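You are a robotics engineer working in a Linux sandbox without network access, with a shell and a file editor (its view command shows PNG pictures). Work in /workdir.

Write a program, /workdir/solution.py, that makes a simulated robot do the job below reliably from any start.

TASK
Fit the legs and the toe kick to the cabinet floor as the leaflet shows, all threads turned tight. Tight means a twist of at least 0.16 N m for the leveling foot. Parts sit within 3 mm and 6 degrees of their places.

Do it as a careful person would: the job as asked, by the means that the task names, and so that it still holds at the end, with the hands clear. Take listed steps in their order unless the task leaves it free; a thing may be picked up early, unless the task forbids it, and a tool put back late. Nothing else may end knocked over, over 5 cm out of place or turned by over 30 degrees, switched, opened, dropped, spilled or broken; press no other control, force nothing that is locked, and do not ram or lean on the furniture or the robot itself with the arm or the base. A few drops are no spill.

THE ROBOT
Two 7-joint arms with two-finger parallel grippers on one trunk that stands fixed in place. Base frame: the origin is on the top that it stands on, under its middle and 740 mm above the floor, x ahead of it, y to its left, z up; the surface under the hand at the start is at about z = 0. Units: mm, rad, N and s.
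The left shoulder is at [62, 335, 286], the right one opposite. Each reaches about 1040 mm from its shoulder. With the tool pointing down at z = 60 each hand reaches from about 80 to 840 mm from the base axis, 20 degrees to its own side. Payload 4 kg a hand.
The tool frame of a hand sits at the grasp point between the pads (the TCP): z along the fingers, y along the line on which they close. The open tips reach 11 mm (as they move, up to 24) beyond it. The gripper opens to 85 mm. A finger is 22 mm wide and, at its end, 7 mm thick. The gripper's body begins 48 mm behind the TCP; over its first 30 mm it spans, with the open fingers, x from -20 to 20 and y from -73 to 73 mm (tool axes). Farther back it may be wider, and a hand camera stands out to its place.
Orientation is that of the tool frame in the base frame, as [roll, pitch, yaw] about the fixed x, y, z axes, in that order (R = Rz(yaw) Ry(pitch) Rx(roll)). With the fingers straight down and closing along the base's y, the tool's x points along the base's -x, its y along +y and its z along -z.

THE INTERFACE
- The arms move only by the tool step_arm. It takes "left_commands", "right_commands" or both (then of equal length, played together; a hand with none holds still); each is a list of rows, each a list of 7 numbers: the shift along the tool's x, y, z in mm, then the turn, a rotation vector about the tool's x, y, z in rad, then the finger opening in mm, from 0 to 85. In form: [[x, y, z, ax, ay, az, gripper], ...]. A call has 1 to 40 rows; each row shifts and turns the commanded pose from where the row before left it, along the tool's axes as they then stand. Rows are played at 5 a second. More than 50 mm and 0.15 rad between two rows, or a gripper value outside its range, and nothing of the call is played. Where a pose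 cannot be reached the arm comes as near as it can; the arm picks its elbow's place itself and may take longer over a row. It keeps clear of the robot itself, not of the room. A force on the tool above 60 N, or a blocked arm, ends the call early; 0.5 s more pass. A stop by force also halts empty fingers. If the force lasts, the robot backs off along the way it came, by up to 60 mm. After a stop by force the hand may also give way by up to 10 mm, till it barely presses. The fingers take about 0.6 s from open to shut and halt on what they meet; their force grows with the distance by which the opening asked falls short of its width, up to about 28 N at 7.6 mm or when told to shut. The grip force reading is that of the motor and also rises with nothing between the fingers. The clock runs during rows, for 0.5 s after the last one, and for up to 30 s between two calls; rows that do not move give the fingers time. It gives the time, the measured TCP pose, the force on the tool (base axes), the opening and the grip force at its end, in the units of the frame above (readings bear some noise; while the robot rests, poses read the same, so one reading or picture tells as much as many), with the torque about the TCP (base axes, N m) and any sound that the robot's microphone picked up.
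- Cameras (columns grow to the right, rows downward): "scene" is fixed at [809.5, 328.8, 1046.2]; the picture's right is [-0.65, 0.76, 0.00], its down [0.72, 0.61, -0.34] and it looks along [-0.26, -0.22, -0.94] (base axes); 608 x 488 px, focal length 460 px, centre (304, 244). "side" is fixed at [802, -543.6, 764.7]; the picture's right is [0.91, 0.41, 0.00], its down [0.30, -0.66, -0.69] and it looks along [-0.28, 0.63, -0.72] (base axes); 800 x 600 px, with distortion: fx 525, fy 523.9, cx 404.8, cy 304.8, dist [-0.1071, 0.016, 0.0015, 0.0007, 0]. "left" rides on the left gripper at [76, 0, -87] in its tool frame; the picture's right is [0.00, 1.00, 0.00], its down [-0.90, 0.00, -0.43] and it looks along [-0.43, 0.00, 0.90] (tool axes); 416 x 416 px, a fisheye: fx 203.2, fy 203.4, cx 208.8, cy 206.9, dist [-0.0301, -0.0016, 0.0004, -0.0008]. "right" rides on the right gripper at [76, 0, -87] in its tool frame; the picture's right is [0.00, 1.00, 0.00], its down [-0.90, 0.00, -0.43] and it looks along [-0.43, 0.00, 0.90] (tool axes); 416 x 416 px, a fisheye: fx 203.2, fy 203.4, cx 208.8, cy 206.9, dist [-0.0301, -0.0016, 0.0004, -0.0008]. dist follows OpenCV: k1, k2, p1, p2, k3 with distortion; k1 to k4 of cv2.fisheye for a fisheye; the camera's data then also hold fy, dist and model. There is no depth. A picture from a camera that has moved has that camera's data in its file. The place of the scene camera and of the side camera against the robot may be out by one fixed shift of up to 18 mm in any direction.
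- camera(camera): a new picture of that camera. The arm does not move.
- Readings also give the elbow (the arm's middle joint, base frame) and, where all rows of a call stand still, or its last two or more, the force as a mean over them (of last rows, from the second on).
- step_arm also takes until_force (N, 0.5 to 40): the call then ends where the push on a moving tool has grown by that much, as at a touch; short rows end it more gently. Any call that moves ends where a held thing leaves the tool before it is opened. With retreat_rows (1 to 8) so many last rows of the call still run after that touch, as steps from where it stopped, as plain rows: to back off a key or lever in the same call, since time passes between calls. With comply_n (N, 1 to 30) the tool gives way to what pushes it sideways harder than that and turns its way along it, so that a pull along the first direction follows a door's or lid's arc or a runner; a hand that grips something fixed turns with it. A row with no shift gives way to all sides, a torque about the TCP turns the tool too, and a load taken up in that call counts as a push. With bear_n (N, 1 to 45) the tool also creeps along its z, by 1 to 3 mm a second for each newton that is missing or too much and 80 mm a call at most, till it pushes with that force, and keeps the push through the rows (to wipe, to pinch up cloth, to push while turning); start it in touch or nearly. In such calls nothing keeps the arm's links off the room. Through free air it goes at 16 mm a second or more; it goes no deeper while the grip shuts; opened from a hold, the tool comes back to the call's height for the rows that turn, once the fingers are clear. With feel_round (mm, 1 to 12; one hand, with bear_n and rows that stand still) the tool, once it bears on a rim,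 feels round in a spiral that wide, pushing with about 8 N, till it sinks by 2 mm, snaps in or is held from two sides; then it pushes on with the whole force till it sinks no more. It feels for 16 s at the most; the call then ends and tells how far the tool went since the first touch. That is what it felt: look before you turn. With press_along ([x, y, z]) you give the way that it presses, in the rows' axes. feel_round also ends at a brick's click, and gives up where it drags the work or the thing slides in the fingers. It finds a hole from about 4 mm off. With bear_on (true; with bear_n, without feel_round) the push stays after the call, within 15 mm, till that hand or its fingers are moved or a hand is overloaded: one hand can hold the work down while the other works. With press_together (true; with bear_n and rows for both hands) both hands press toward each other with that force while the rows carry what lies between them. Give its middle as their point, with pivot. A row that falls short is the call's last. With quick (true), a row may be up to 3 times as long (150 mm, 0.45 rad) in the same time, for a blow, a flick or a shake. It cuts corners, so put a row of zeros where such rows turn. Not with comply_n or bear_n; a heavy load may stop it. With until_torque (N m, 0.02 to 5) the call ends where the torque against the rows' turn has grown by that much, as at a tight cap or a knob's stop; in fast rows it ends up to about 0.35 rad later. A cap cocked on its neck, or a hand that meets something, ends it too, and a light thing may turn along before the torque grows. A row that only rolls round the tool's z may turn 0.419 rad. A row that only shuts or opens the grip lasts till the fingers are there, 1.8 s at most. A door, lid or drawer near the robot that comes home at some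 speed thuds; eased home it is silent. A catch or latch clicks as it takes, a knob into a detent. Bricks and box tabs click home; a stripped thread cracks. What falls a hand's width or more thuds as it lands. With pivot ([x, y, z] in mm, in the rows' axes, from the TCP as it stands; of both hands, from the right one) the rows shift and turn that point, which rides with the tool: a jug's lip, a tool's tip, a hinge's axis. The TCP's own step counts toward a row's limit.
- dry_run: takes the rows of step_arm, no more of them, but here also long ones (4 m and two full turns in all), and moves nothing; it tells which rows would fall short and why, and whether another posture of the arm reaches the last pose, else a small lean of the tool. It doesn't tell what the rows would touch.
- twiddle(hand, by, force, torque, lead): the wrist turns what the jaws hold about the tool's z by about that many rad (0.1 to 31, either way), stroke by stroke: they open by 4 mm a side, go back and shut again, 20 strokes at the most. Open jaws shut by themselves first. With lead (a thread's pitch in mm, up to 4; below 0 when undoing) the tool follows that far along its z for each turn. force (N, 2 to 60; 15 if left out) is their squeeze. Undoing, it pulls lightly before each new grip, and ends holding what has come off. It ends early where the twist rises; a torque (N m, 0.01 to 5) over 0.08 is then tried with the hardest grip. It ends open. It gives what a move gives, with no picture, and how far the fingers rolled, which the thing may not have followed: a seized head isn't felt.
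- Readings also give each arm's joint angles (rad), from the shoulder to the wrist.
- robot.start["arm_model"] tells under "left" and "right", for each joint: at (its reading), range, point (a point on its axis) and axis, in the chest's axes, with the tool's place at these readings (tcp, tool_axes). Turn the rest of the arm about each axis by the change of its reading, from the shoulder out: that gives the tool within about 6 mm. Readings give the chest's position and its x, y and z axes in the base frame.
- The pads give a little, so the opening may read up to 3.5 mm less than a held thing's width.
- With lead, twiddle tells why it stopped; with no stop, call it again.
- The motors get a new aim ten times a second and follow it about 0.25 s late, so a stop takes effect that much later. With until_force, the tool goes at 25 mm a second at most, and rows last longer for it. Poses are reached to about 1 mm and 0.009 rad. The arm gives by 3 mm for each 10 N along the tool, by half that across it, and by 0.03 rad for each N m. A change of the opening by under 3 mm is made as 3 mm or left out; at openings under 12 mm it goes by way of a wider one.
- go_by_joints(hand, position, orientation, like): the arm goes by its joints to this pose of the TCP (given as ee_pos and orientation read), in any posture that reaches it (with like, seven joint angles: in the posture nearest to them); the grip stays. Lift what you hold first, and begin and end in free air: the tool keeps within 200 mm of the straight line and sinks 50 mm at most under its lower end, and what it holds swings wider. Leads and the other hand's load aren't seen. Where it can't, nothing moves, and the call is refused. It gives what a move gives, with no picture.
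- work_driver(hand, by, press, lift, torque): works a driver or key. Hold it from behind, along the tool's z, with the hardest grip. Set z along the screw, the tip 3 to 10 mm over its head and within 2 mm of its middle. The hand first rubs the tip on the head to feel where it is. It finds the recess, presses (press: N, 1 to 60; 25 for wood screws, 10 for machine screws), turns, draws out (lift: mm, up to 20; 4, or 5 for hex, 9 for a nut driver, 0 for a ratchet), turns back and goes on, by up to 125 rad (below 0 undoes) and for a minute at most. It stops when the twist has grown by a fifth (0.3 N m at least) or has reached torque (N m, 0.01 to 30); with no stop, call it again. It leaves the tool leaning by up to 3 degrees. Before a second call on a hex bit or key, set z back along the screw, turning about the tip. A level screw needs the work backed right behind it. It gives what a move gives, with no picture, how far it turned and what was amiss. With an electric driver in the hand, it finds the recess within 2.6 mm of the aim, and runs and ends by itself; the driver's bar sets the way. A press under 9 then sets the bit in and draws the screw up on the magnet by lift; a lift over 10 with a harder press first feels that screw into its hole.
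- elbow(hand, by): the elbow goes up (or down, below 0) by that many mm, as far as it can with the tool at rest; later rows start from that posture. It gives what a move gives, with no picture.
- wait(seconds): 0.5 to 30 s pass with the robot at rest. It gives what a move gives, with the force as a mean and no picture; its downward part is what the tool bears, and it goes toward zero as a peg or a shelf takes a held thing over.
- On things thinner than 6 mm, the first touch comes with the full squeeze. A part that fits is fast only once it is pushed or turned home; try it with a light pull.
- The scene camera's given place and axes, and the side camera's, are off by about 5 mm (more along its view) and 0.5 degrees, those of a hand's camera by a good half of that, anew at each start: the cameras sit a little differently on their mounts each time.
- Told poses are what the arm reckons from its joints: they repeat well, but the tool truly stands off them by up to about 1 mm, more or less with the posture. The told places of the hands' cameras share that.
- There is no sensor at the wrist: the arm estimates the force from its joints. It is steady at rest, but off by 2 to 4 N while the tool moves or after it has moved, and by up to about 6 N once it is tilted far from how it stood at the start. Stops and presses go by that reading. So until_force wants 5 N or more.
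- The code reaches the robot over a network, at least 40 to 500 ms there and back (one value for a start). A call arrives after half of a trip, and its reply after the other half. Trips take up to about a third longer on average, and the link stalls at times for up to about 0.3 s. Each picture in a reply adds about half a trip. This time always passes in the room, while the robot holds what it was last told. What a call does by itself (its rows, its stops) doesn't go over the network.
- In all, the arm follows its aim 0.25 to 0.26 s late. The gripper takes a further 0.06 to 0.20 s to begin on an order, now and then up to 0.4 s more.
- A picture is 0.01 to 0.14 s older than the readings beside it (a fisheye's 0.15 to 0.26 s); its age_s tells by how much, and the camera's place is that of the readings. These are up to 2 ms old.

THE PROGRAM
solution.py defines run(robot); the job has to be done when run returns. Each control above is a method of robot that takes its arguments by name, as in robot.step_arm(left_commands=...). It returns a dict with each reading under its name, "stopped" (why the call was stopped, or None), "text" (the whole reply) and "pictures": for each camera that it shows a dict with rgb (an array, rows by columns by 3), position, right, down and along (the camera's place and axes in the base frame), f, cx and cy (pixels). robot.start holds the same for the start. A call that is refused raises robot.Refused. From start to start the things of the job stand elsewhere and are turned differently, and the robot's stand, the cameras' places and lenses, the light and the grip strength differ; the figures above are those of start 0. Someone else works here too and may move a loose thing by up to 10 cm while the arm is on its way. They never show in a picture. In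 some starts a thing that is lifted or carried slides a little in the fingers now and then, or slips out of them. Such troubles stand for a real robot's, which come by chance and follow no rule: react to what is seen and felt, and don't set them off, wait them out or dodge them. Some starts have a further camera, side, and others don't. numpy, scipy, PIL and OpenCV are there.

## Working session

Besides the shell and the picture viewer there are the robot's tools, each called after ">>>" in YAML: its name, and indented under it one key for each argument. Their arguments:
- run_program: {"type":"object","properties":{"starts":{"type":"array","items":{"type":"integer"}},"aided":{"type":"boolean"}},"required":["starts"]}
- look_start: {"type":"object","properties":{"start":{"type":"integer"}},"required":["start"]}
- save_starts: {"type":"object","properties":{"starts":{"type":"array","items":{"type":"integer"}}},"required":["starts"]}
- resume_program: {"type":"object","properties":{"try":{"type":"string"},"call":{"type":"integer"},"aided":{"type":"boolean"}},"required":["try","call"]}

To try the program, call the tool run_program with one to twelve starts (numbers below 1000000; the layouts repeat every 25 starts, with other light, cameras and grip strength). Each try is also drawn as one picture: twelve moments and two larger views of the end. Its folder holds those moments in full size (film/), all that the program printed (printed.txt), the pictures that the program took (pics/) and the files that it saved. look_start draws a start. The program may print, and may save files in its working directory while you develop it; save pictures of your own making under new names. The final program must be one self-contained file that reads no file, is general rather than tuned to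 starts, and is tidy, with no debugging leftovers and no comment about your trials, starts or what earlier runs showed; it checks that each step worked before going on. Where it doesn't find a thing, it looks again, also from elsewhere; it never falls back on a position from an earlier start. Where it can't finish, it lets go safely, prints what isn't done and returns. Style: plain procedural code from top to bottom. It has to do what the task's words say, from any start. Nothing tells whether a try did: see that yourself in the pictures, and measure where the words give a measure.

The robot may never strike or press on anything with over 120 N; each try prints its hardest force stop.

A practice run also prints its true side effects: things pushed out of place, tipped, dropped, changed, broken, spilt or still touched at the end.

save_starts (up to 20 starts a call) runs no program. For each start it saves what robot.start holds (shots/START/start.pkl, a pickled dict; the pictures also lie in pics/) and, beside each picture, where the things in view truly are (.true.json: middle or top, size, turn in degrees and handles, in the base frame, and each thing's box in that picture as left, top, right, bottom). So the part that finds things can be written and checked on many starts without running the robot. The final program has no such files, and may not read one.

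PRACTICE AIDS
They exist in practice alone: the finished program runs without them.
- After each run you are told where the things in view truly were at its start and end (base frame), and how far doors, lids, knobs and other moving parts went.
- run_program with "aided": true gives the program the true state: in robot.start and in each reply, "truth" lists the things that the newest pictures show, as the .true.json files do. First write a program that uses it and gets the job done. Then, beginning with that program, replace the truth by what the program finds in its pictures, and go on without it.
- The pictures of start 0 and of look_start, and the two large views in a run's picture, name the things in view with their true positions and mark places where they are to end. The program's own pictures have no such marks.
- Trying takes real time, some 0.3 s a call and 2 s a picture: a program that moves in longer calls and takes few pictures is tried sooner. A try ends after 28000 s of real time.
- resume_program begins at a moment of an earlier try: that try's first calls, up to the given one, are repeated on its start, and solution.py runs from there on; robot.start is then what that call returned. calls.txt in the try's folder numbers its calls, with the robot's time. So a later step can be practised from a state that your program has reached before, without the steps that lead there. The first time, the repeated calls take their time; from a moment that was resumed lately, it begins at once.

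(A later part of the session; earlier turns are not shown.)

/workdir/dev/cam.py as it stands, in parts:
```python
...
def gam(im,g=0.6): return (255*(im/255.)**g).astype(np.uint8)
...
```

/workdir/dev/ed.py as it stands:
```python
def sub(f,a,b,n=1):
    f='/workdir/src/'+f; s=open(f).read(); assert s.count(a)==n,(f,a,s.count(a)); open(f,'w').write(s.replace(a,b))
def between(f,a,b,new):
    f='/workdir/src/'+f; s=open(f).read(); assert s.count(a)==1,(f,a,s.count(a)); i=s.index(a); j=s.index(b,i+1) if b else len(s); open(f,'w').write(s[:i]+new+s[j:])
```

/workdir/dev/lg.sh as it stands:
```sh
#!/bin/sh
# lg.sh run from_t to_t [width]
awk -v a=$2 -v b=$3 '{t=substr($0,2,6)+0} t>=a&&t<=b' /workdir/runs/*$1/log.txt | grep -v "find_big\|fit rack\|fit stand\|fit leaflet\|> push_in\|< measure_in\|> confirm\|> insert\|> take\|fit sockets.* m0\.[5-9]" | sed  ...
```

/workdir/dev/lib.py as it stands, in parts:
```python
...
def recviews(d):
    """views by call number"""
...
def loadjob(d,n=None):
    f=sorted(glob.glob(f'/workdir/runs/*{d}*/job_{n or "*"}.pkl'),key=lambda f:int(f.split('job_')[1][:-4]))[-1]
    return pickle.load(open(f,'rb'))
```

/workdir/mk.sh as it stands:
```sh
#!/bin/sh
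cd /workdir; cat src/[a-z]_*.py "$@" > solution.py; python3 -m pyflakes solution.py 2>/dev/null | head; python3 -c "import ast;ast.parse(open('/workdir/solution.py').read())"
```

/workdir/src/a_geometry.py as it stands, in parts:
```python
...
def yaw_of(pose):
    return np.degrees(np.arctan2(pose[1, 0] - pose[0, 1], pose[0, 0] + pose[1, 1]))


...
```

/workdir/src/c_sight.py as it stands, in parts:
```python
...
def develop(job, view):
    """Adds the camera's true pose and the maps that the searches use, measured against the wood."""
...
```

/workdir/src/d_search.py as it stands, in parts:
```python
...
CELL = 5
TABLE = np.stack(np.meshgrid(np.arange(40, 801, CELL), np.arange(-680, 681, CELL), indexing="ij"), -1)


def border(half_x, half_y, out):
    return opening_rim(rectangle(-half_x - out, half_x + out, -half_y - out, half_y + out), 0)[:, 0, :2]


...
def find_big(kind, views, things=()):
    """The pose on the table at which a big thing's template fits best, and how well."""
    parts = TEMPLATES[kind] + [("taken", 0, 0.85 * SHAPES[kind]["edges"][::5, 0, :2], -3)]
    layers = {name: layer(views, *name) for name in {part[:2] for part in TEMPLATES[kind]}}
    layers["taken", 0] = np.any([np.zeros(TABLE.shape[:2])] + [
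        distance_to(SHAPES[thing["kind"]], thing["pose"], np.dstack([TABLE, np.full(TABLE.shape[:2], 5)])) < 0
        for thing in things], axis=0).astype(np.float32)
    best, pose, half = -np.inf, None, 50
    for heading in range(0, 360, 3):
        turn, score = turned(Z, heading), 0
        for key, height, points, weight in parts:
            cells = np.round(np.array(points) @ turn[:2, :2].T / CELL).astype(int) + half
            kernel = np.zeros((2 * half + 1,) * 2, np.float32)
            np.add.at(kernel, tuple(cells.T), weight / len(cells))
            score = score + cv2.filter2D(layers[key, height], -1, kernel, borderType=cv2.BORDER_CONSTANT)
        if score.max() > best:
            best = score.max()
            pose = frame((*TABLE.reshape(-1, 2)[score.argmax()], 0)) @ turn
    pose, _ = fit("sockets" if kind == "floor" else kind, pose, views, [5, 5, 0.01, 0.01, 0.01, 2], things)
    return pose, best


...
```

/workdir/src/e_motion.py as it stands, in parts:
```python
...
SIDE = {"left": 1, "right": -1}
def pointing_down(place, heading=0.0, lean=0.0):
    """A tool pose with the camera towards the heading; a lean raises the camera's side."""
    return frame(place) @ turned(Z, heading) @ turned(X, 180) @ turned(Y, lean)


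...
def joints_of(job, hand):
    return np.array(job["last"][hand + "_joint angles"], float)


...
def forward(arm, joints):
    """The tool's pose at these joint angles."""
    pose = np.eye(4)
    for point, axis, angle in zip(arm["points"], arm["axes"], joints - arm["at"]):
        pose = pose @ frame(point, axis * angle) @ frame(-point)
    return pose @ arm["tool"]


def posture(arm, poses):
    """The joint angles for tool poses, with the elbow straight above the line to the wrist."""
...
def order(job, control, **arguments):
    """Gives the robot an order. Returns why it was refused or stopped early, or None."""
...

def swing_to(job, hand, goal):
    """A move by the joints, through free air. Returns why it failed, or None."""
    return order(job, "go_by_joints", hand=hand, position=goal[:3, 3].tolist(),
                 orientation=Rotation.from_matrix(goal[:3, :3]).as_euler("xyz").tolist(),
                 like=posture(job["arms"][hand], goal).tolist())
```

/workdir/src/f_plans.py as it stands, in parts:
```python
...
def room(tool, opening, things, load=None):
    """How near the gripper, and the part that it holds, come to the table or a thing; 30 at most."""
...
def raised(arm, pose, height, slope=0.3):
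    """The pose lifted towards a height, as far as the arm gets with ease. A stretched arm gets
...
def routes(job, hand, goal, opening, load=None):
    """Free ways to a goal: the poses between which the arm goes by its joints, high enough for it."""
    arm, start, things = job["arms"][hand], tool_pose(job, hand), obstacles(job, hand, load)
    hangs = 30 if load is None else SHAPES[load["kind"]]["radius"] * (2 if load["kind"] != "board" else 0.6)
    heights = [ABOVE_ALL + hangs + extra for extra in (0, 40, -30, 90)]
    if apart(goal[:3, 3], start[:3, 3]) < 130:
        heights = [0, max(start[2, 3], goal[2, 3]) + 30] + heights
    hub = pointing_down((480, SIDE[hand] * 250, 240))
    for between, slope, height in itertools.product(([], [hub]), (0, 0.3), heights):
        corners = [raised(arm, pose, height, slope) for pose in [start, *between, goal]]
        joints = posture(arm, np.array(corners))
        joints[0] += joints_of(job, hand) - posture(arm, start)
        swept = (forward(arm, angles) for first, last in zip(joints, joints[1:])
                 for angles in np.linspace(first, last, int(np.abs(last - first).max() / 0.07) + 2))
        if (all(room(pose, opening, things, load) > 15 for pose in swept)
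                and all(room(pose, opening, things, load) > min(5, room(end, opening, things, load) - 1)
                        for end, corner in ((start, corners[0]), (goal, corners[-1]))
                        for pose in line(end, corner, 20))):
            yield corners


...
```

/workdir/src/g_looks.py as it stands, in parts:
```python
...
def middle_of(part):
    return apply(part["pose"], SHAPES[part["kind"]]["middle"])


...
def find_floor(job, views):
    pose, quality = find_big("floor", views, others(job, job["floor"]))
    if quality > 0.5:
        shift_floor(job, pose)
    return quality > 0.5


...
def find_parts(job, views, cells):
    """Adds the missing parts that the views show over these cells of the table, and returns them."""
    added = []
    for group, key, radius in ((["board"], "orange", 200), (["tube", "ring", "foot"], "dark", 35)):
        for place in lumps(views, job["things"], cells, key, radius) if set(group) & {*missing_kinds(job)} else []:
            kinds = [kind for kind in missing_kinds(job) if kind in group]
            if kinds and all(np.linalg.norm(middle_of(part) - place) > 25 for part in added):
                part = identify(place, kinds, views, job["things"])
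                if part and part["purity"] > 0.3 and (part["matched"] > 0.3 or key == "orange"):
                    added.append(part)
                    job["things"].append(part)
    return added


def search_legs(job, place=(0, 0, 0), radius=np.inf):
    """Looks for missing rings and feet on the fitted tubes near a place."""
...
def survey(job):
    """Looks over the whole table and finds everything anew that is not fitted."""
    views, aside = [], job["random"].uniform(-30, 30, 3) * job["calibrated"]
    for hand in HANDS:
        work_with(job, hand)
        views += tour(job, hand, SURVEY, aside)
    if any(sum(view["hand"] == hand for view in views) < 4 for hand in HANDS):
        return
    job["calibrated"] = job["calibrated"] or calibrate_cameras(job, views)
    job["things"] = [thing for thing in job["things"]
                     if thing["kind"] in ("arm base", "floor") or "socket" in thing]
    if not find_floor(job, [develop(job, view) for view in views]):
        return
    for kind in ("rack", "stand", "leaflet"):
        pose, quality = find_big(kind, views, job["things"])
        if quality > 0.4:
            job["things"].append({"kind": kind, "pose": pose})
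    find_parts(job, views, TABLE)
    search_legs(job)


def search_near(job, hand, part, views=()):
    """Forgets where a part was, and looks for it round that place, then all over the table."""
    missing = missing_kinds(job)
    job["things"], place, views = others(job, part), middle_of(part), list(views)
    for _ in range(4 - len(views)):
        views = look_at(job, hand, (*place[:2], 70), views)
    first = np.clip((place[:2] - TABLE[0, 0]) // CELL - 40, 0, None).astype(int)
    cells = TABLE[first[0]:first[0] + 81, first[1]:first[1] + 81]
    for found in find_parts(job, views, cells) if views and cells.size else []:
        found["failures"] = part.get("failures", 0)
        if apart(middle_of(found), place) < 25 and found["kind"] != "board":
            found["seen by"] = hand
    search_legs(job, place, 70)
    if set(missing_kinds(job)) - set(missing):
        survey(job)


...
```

View /workdir/v.png

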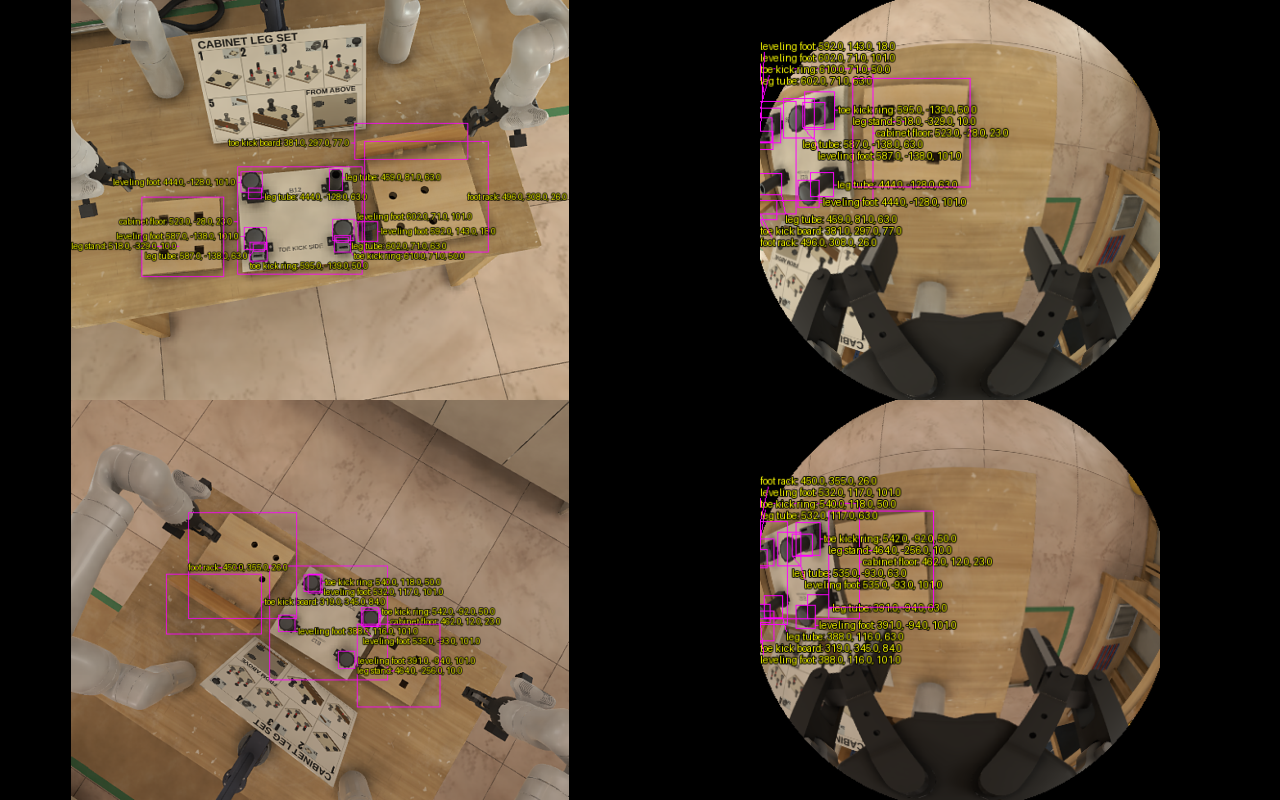

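```bash
cd /workdir; for f in runs/02[0-4]_*/log.txt; do echo -n "$(basename $(dirname $f)) "; grep "find_big leaflet" $f | sed 's/.*=> \[(//; s/ -\?0.0|y/ /; s/ t0.0)//; s/\]//' | awk '{printf "(%d %d %d %s) ",$1,$2,$3,$4}' | cut -c1-150; echo; done | grep -v '^$' | awk '{bad=0; for(i=2;i<=NF;i++) if ($i ~ /^\(/) {x=substr($i,2)+0; if (x>260||x<100) bad=1}; if (bad) print}'; echo ---; dev/lg.sh 024_start30 620 2100 150 | grep -E "DROP|survey|identify|on_leg|choose|thud|search_near" | grep -v "None *$" | head -60
```

```text
024_start32 (191 -25 -2 0.73) (593 579 90 0.72) 
---
[625.5 #308] DROP foot transit (579.7 128.1 167.1|y29.3 t0.1)
[626.9 #309] * left {} p [576.8 131.3 220.6] F [0.1 -0.3 1.3] w 55.6 dt1.4 heard: thud
[628.3 #310] * left {} p [576.8 131.3 220.5] F [0.1 -0.4 1.2] w 0.0 dt1.4 heard: thud
[637.4 #316] > search_near left foot(579.7 128.1 167.1|y29.3 t0.1) [view view]
[662.8 #326] on_leg foot 0 (580.3 65.2 96.3|y-0.2 t3.2) m0.04 
[662.8 #326] > survey 
[734.5 #361] identify [383. 285. 64.] board(388.7 293.6 33.4|y-0.0 t0.1) m0.69 p0.52 
[734.5 #361] identify [292. 274. 38.] foot(291.0 274.1 0.8|y20.8 t1.7) m0.88 p0.78 
[734.5 #361] identify [513. 220. 51.] foot(513.2 220.1 6.1|y16.0 t2.9) m0.88 p0.76 
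[734.5 #361] identify [514. 304. 57.] foot(514.6 304.1 5.6|y15.4 t1.8) m0.90 p0.72 
[780.8 #369] on_leg foot 0 (580.4 66.4 91.2|y20.3 t2.2) m0.08 
[801.2 #378] on_leg foot 1 (577.9 -146.4 93.7|y13.7 t1.7) m0.03 
[819.9 #387] on_leg foot 2 (436.2 67.3 92.8|y26.4 t1.2) m0.09 
[837.8 #396] on_leg foot 3 (435.1 -143.6 91.9|y4.1 t2.8) m0.07 
[837.8 #396] < choose foot 1 => [foot(513.2 220.1 6.1|y16.0 t2.9) m0.88 p0.76 plan<left w48 o72 cost1.1 lean10> True]
[852.1 #403] < choose foot 1 => [foot(513.9 219.3 6.3|y14.8 t1.6) plan<left w48 o72 cost1.2 lean10> True]
[986.8 #433] < choose foot 3 => [foot(514.6 304.1 5.6|y15.4 t1.8) plan<left w48 o72 cost0.4 lean0> True]
[1002.4 #440] < choose foot 3 => [foot(514.3 303.3 6.3|y15.2 t0.4) plan<left w48 o72 cost0.4 lean0> True]
[1134.8 #470] < choose foot 0 => [foot(291.0 274.1 0.8|y20.8 t1.7) plan<left w48 o72 cost2.1 lean10> True]
[1144.1 #475] < choose foot 0 => [foot(290.6 273.4 0.4|y23.1 t0.9) plan<left w48 o72 cost2.3 lean20> True]
[1162.5 #486] DROP foot transit (445.3 180.5 173.4|y-0.7 t0.0)
[1163.5 #487] * left {} p [444.5 176. 220.3] F [1.7 -1.1 0.6] w 55.9 dt1.0 heard: thud
[1173.2 #494] > search_near left foot(445.3 180.5 173.4|y-0.7 t0.0) [view view]
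[1180.0 #498] identify [422. 118. 46.] foot(415.6 93.6 31.1|y-173.0 t100.4) m0.78 p0.89 
[1180.0 #498] < choose foot 0 => [foot(415.6 93.6 31.1|y-173.0 t100.4) m0.78 p0.89 None False]
[1219.7 #504] < choose foot 0 => [foot(415.6 93.6 31.4|y-176.4 t100.3) None False]
[1219.7 #504] > survey 
[1325.9 #547] identify [373. 297. 61.] board(388.8 293.3 33.5|y-0.2 t0.1) m0.72 p0.56 
[1325.9 #547] identify [419. 118. 44.] foot(415.8 93.6 32.0|y-176.7 t100.5) m0.75 p0.89 
[1325.9 #547] identify [292. -619. 55.] foot(274.4 -667.9 15.0|y9.2 t71.0) m0.32 p0.67 
[1325.9 #547] < choose foot 0 => [foot(274.4 -667.9 15.0|y9.2 t71.0) plan<right w48 o72 cost4.4 lean30> True]
[1363.5 #552] > search_near right foot(274.4 -667.9 15.0|y9.2 t71.0) [view view]
[1370.6 #556] > survey 
[1451.2 #598] identify [374. 300. 62.] board(388.6 293.8 33.5|y-0.1 t0.1) m0.65 p0.54 
[1451.2 #598] identify [420. 118. 45.] foot(415.6 93.5 31.2|y-177.3 t98.5) m0.72 p0.89 
[1451.2 #598] identify [288. -617. 54.] foot(281.5 -667.7 27.0|y-2.1 t88.9) m0.24 p0.81 
[1503.5 #606] on_leg foot 0 (580.3 65.3 94.1|y0.2 t1.7) m0.03 
[1515.6 #614] on_leg foot 2 (439.0 68.0 92.6|y7.7 t6.2) m0.09 
[1515.6 #614] < choose foot 0 => [foot(415.6 93.5 31.2|y-177.3 t98.5) None False]
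[1551.9 #618] < choose foot 0 => [foot(415.3 93.5 30.8|y-176.5 t100.0) None False]
[1551.9 #618] > survey 
[1658.7 #660] identify [375. 298. 62.] board(388.5 293.7 33.8|y-0.3 t0.2) m0.67 p0.54 
[1658.7 #660] identify [418. 117. 44.] foot(415.3 93.6 30.8|y-176.1 t99.5) m0.72 p0.89 
[1658.7 #660] identify [276. -630. 47.] foot(284.5 -677.7 27.5|y-44.4 t93.6) m0.29 p0.84 
[1711.4 #668] on_leg foot 0 (580.9 64.5 93.1|y2.2 t2.2) m0.03 
[1723.7 #676] on_leg foot 2 (437.8 68.9 92.9|y5.8 t5.1) m0.08 
[1723.7 #676] < choose foot 0 => [foot(415.3 93.6 30.8|y-176.1 t99.5) None False]
[1759.9 #680] < choose foot 0 => [foot(414.9 93.2 30.2|y-177.0 t99.3) None False]
[1759.9 #680] > survey 
[1868.1 #722] identify [376. 297. 62.] board(388.8 293.9 33.9|y-0.2 t0.2) m0.70 p0.57 
[1868.1 #722] identify [420. 118. 44.] foot(415.4 93.7 30.7|y-175.1 t99.4) m0.74 p0.91 
[1868.1 #722] identify [292. -646. 59.] foot(294.6 -715.7 42.8|y-44.8 t109.6) m0.38 p0.98 
[1868.1 #722] > survey 
[1979.5 #764] identify [372. 295. 61.] board(388.9 293.4 34.1|y-0.2 t0.1) m0.74 p0.53 
[1979.5 #764] identify [420. 118. 45.] foot(416.0 93.7 32.2|y-175.4 t100.4) m0.70 p0.90 
[2032.0 #772] on_leg foot 0 (580.5 65.0 94.4|y7.8 t3.1) m0.03 
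[2044.2 #780] on_leg foot 2 (439.2 68.2 92.3|y4.4 t5.6) m0.11 
[2044.2 #780] < choose foot 0 => [foot(416.0 93.7 32.2|y-175.4 t100.4) m0.70 p0.90 None False]
[2080.5 #784] < choose foot 0 => [foot(415.6 93.6 31.0|y-176.7 t99.7) None False]
[2080.5 #784] > survey 
```

```bash
cd /workdir/dev; ./lg.sh 024_start27 1190 1330 170 | head -40; cat > t30.py <<'E'
from lib import *
V=recviews('024_start27'); ns=[n for n in V if 466<n<503]; print(ns); 
print([o for o in V[ns[2]]['truth'] if 'board' in o['name']])
cv2.imwrite('/workdir/v.png',np.vstack([np.hstack([gam(V[n]['rgb'][...,::-1],0.7) for n in ns[i:i+3]]) for i in (0,3)]))
E
python3 t30.py
```

```text
[1191.1 #460] fit board 1 (341.6 346.0 31.3|y-0.2 t0.2) m0.63 d [0.6 1.1 0. ] err[1.8 1.1 -3.2] dyaw -0.2 tt 0
[1198.0 #464] < take => True
[1198.0 #464] DROP board lift (341.8 345.2 111.2|y-0.2 t0.4)
[1203.3 #468] > inspect left board(341.8 345.2 111.2|y-0.2 t0.4)
[1215.3 #472] refine board 2 (342.9 344.3 112.2|y-0.1 t0.5) m0.33 d [1.1 -0.9 0.9] err[19. -0.4 70.6] dyaw -0.1 tt 25
[1215.3 #472] > search_near left board(341.8 345.2 111.2|y-0.2 t0.4) [view view]
[1220.4 #476] identify [292. 349. 57.] board(341.3 343.4 46.2|y179.4 t16.5) m0.48 p0.85 err[14.8 -2.1 4.3] dyaw 179.4 tt 25
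[1220.4 #476] > search_legs [337. 345.48 153.71] 70
[1220.4 #476] > fit_part board 0
[1220.4 #476] < choose board 0 => [board(341.3 343.4 46.2|y179.4 t16.5) None False]
[1220.4 #476] > inspect left board(341.3 343.4 46.2|y179.4 t16.5)
[1227.0 #480] refine board 2 (342.7 344.8 48.0|y179.4 t16.5) m0.53 d [1.4 1.4 1.8] err[16.2 -0.6 6.1] dyaw 179.4 tt 25
[1227.0 #480] < choose board 0 => [board(342.7 344.8 48.0|y179.4 t16.5) None False]
[1227.0 #480] > shove board(342.7 344.8 48.0|y179.4 t16.5)
[1248.0 #490] > search_near right board(342.7 344.8 48.0|y179.4 t16.5)
[1287.1 #499] identify [301. 339. 56.] board(263.5 343.5 66.1|y178.0 t94.9) m0.32 p0.56 err[-13.6 -1.5 -26.3] dyaw 178.0 tt 25
[1287.1 #499] > search_legs [335.21 344.42 90.09] 70
[1287.1 #499] > fit_part board 0
[1287.1 #499] < choose board 0 => [board(263.5 343.5 66.1|y178.0 t94.9) None False]
[1287.1 #499] > inspect left board(263.5 343.5 66.1|y178.0 t94.9)
[1297.7 #501] > search_near left board(263.5 343.5 66.1|y178.0 t94.9) []
[1312.6 #509] identify [294. 354. 54.] board(340.4 344.8 45.4|y179.2 t17.1) m0.41 p0.82 err[13.4 -0.3 3.4] dyaw 179.2 tt 25
[1312.6 #509] > search_legs [305.42 343.46 57.73] 70
[1312.6 #509] < choose board 0 => [board(340.4 344.8 45.4|y179.2 t17.1) None False]
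[1312.6 #509] > inspect left board(340.4 344.8 45.4|y179.2 t17.1)
[1324.4 #513] refine board 2 (341.5 342.6 45.2|y179.7 t17.1) m0.57 d [1.2 -2.2 -0.2] err[14.6 -2.5 3.2] dyaw 179.7 tt 25
[1324.4 #513] < choose board 0 => [board(341.5 342.6 45.2|y179.7 t17.1) None False]
[1324.4 #513] > shove board(341.5 342.6 45.2|y179.7 t17.1)
[1324.4 #513] > survey 
[470, 472, 474, 476, 478, 480, 492, 495, 497, 499]
[{'name': 'toe kick board', 'centre': [319.0, 345.0, 84.0], 'size': [300.0, 22.0, 85.0], 'yaw': 90.0, 'tilt': 25, 'foot_top_z': [41.0, 127.0]}]
```

View /workdir/v.png

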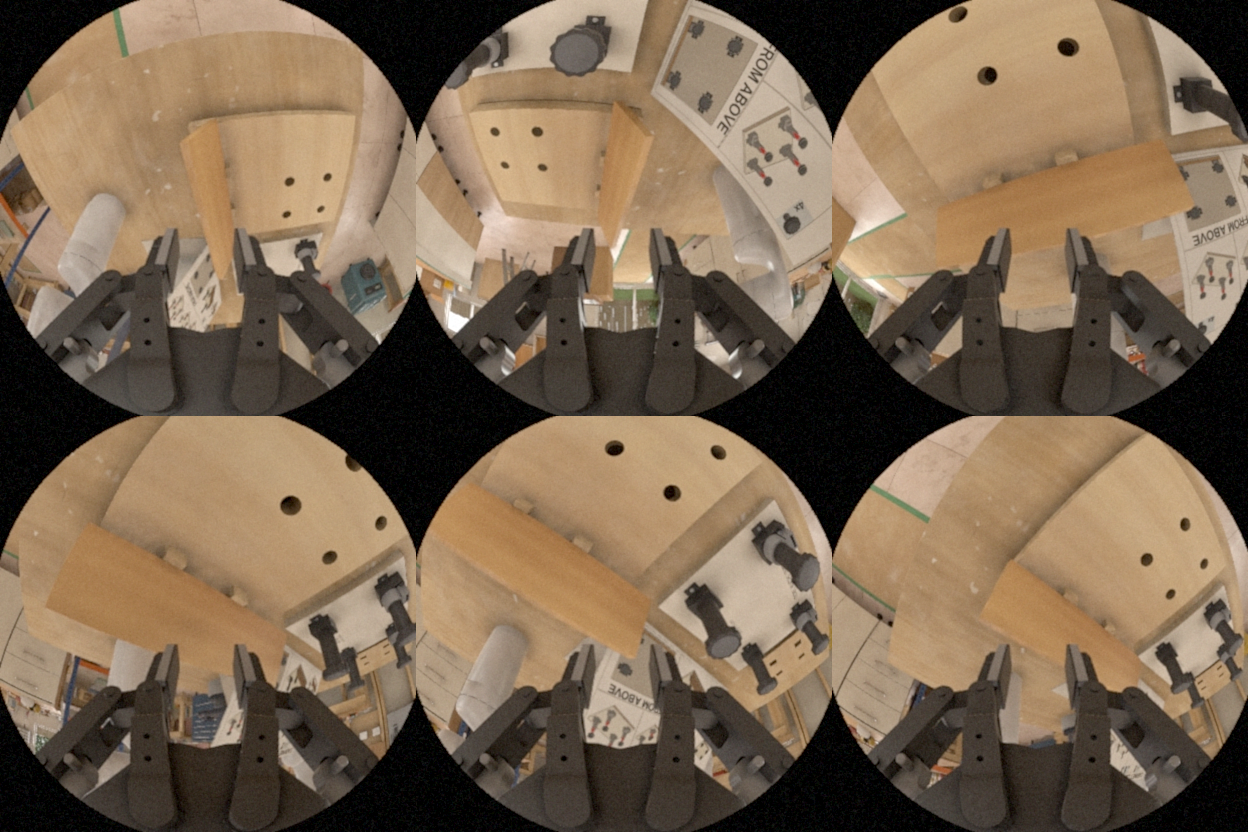

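```bash
cd /workdir/dev; cat ed.py; cat > e40.py <<'E'
from ed import *
sub('d_search','''TABLE = np.stack(np.meshgrid(np.arange(40, 801, CELL), np.arange(-680, 681, CELL), indexing="ij"), -1)
''','''TABLE = np.stack(np.meshgrid(np.arange(40, 801, CELL), np.arange(-680, 681, CELL), indexing="ij"), -1)


def off_table(places):
    return (places[..., 0] > 745) | (np.abs(places[..., 1]) > 620)
''')
sub('d_search','''np.any([np.zeros(TABLE.shape[:2])] + [''','''np.any([off_table(TABLE)] + [''')
sub('g_looks','''                if part and part["purity"] > 0.3 and (part["matched"] > 0.3 or key == "orange"):
''','''                if (part and part["purity"] > 0.3 and (part["matched"] > 0.3 or key == "orange")
                        and not off_table(middle_of(part))):
''')
sub('f_plans','''    hub = pointing_down((480, SIDE[hand] * 250, 240))
''','''    hub = pointing_down((480, SIDE[hand] * 250, 240))
    margin = min(16, max(room(raised(arm, start, height), opening, things, load) for height in heights)) - 1
''')
sub('f_plans','''room(pose, opening, things, load) > 15 for pose in swept''','''room(pose, opening, things, load) > margin for pose in swept''')
between('e_motion','def swing_to(',None,'''def swing_to(job, hand, goal, halvings=2):
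    """A move by the joints, through free air; in halves if it is refused. Returns why it failed, or None."""
    arm = job["arms"][hand]
    stop = order(job, "go_by_joints", hand=hand, position=goal[:3, 3].tolist(), like=posture(arm, goal).tolist(),
                 orientation=Rotation.from_matrix(goal[:3, :3]).as_euler("xyz").tolist())
    if halvings and (stop or "").startswith("refused"):
        halfway = forward(arm, (joints_of(job, hand) + posture(arm, goal)) / 2)
        return swing_to(job, hand, halfway, halvings - 1) or swing_to(job, hand, goal, halvings - 1)
    return stop
''')
E

```

```text
def sub(f,a,b,n=1):
    f='/workdir/src/'+f; s=open(f).read(); assert s.count(a)==n,(f,a,s.count(a)); open(f,'w').write(s.replace(a,b))
def between(f,a,b,new):
    f='/workdir/src/'+f; s=open(f).read(); assert s.count(a)==1,(f,a,s.count(a)); i=s.index(a); j=s.index(b,i+1) if b else len(s); open(f,'w').write(s[:i]+new+s[j:])
```

```bash
cd /workdir/dev; sed -i "s/'d_search'/'d_search.py'/; s/'g_looks'/'g_looks.py'/; s/'f_plans'/'f_plans.py'/; s/'e_motion'/'e_motion.py'/" e40.py; python3 e40.py && cat > t31.py <<'E'
from lib import *
job=loadjob('024_start32',117); V=recviews('024_start32'); views=[develop(job,v) for n,v in V.items() if 84<n<118]
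th=[t for t in job['things'] if t['kind'] in('floor','arm base','rack','stand')]
P,q=find_big('leaflet',views,th); print(P[:3,3],yaw_of(P),q)
print(len(list(itertools.islice(routes(job,'left',pointing_down((600,-70,140)),85),3))))
E
python3 t31.py; cd ..; ./mk.sh dev/wrap.py
```

```text
[191.74 -20.83   0.  ] -2.4299511541648497 0.5001937
3
```

```bash
cd /workdir/dev; cat > e41.py <<'E'
from ed import *
sub('g_looks.py','''    job["things"] = [thing for thing in job["things"]
                     if thing["kind"] in ("arm base", "floor") or "socket" in thing]
    if not find_floor(job, [develop(job, view) for view in views]):
        return
    for kind in ("rack", "stand", "leaflet"):
        pose, quality = find_big(kind, views, job["things"])
        if quality > 0.4:
            job["things"].append({"kind": kind, "pose": pose})
''','''    before = job["things"]
    job["things"] = [thing for thing in before if thing["kind"] in ("arm base", "floor") or "socket" in thing]
    floor_seen = find_floor(job, [develop(job, view) for view in views])
    for kind in ("rack", "stand", "leaflet"):
        pose, quality = find_big(kind, views, job["things"])
        job["things"] += ([{"kind": kind, "pose": pose}] if quality > 0.4
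                          else [thing for thing in before if thing["kind"] == kind])
    if floor_seen:
        find_parts(job, views, TABLE)
        search_legs(job)
''')
sub('g_looks.py','''    find_parts(job, views, TABLE)
    search_legs(job)


def search_near''','''

def search_near''')
E
python3 e41.py; sed -n '/^def survey/,/^def search_near/p' ../src/g_looks.py; cd ..; ./mk.sh dev/wrap.py
```

```text
def survey(job):
    """Looks over the whole table and finds everything anew that is not fitted."""
    views, aside = [], job["random"].uniform(-30, 30, 3) * job["calibrated"]
    for hand in HANDS:
        work_with(job, hand)
        views += tour(job, hand, SURVEY, aside)
    if any(sum(view["hand"] == hand for view in views) < 4 for hand in HANDS):
        return
    job["calibrated"] = job["calibrated"] or calibrate_cameras(job, views)
    before = job["things"]
    job["things"] = [thing for thing in before if thing["kind"] in ("arm base", "floor") or "socket" in thing]
    floor_seen = find_floor(job, [develop(job, view) for view in views])
    for kind in ("rack", "stand", "leaflet"):
        pose, quality = find_big(kind, views, job["things"])
        job["things"] += ([{"kind": kind, "pose": pose}] if quality > 0.4
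                          else [thing for thing in before if thing["kind"] == kind])
    if floor_seen:
        find_parts(job, views, TABLE)
        search_legs(job)


def search_near(job, hand, part, views=()):
```

```bash
cd /workdir; python3 - <<'E'
s=open('src/g_looks.py').read().replace("        search_legs(job)\n\n\n\ndef","        search_legs(job)\n\n\ndef"); open('src/g_looks.py','w').write(s)
E
./mk.sh dev/wrap.py; grep -c DROP solution.py
```

```text
0
```

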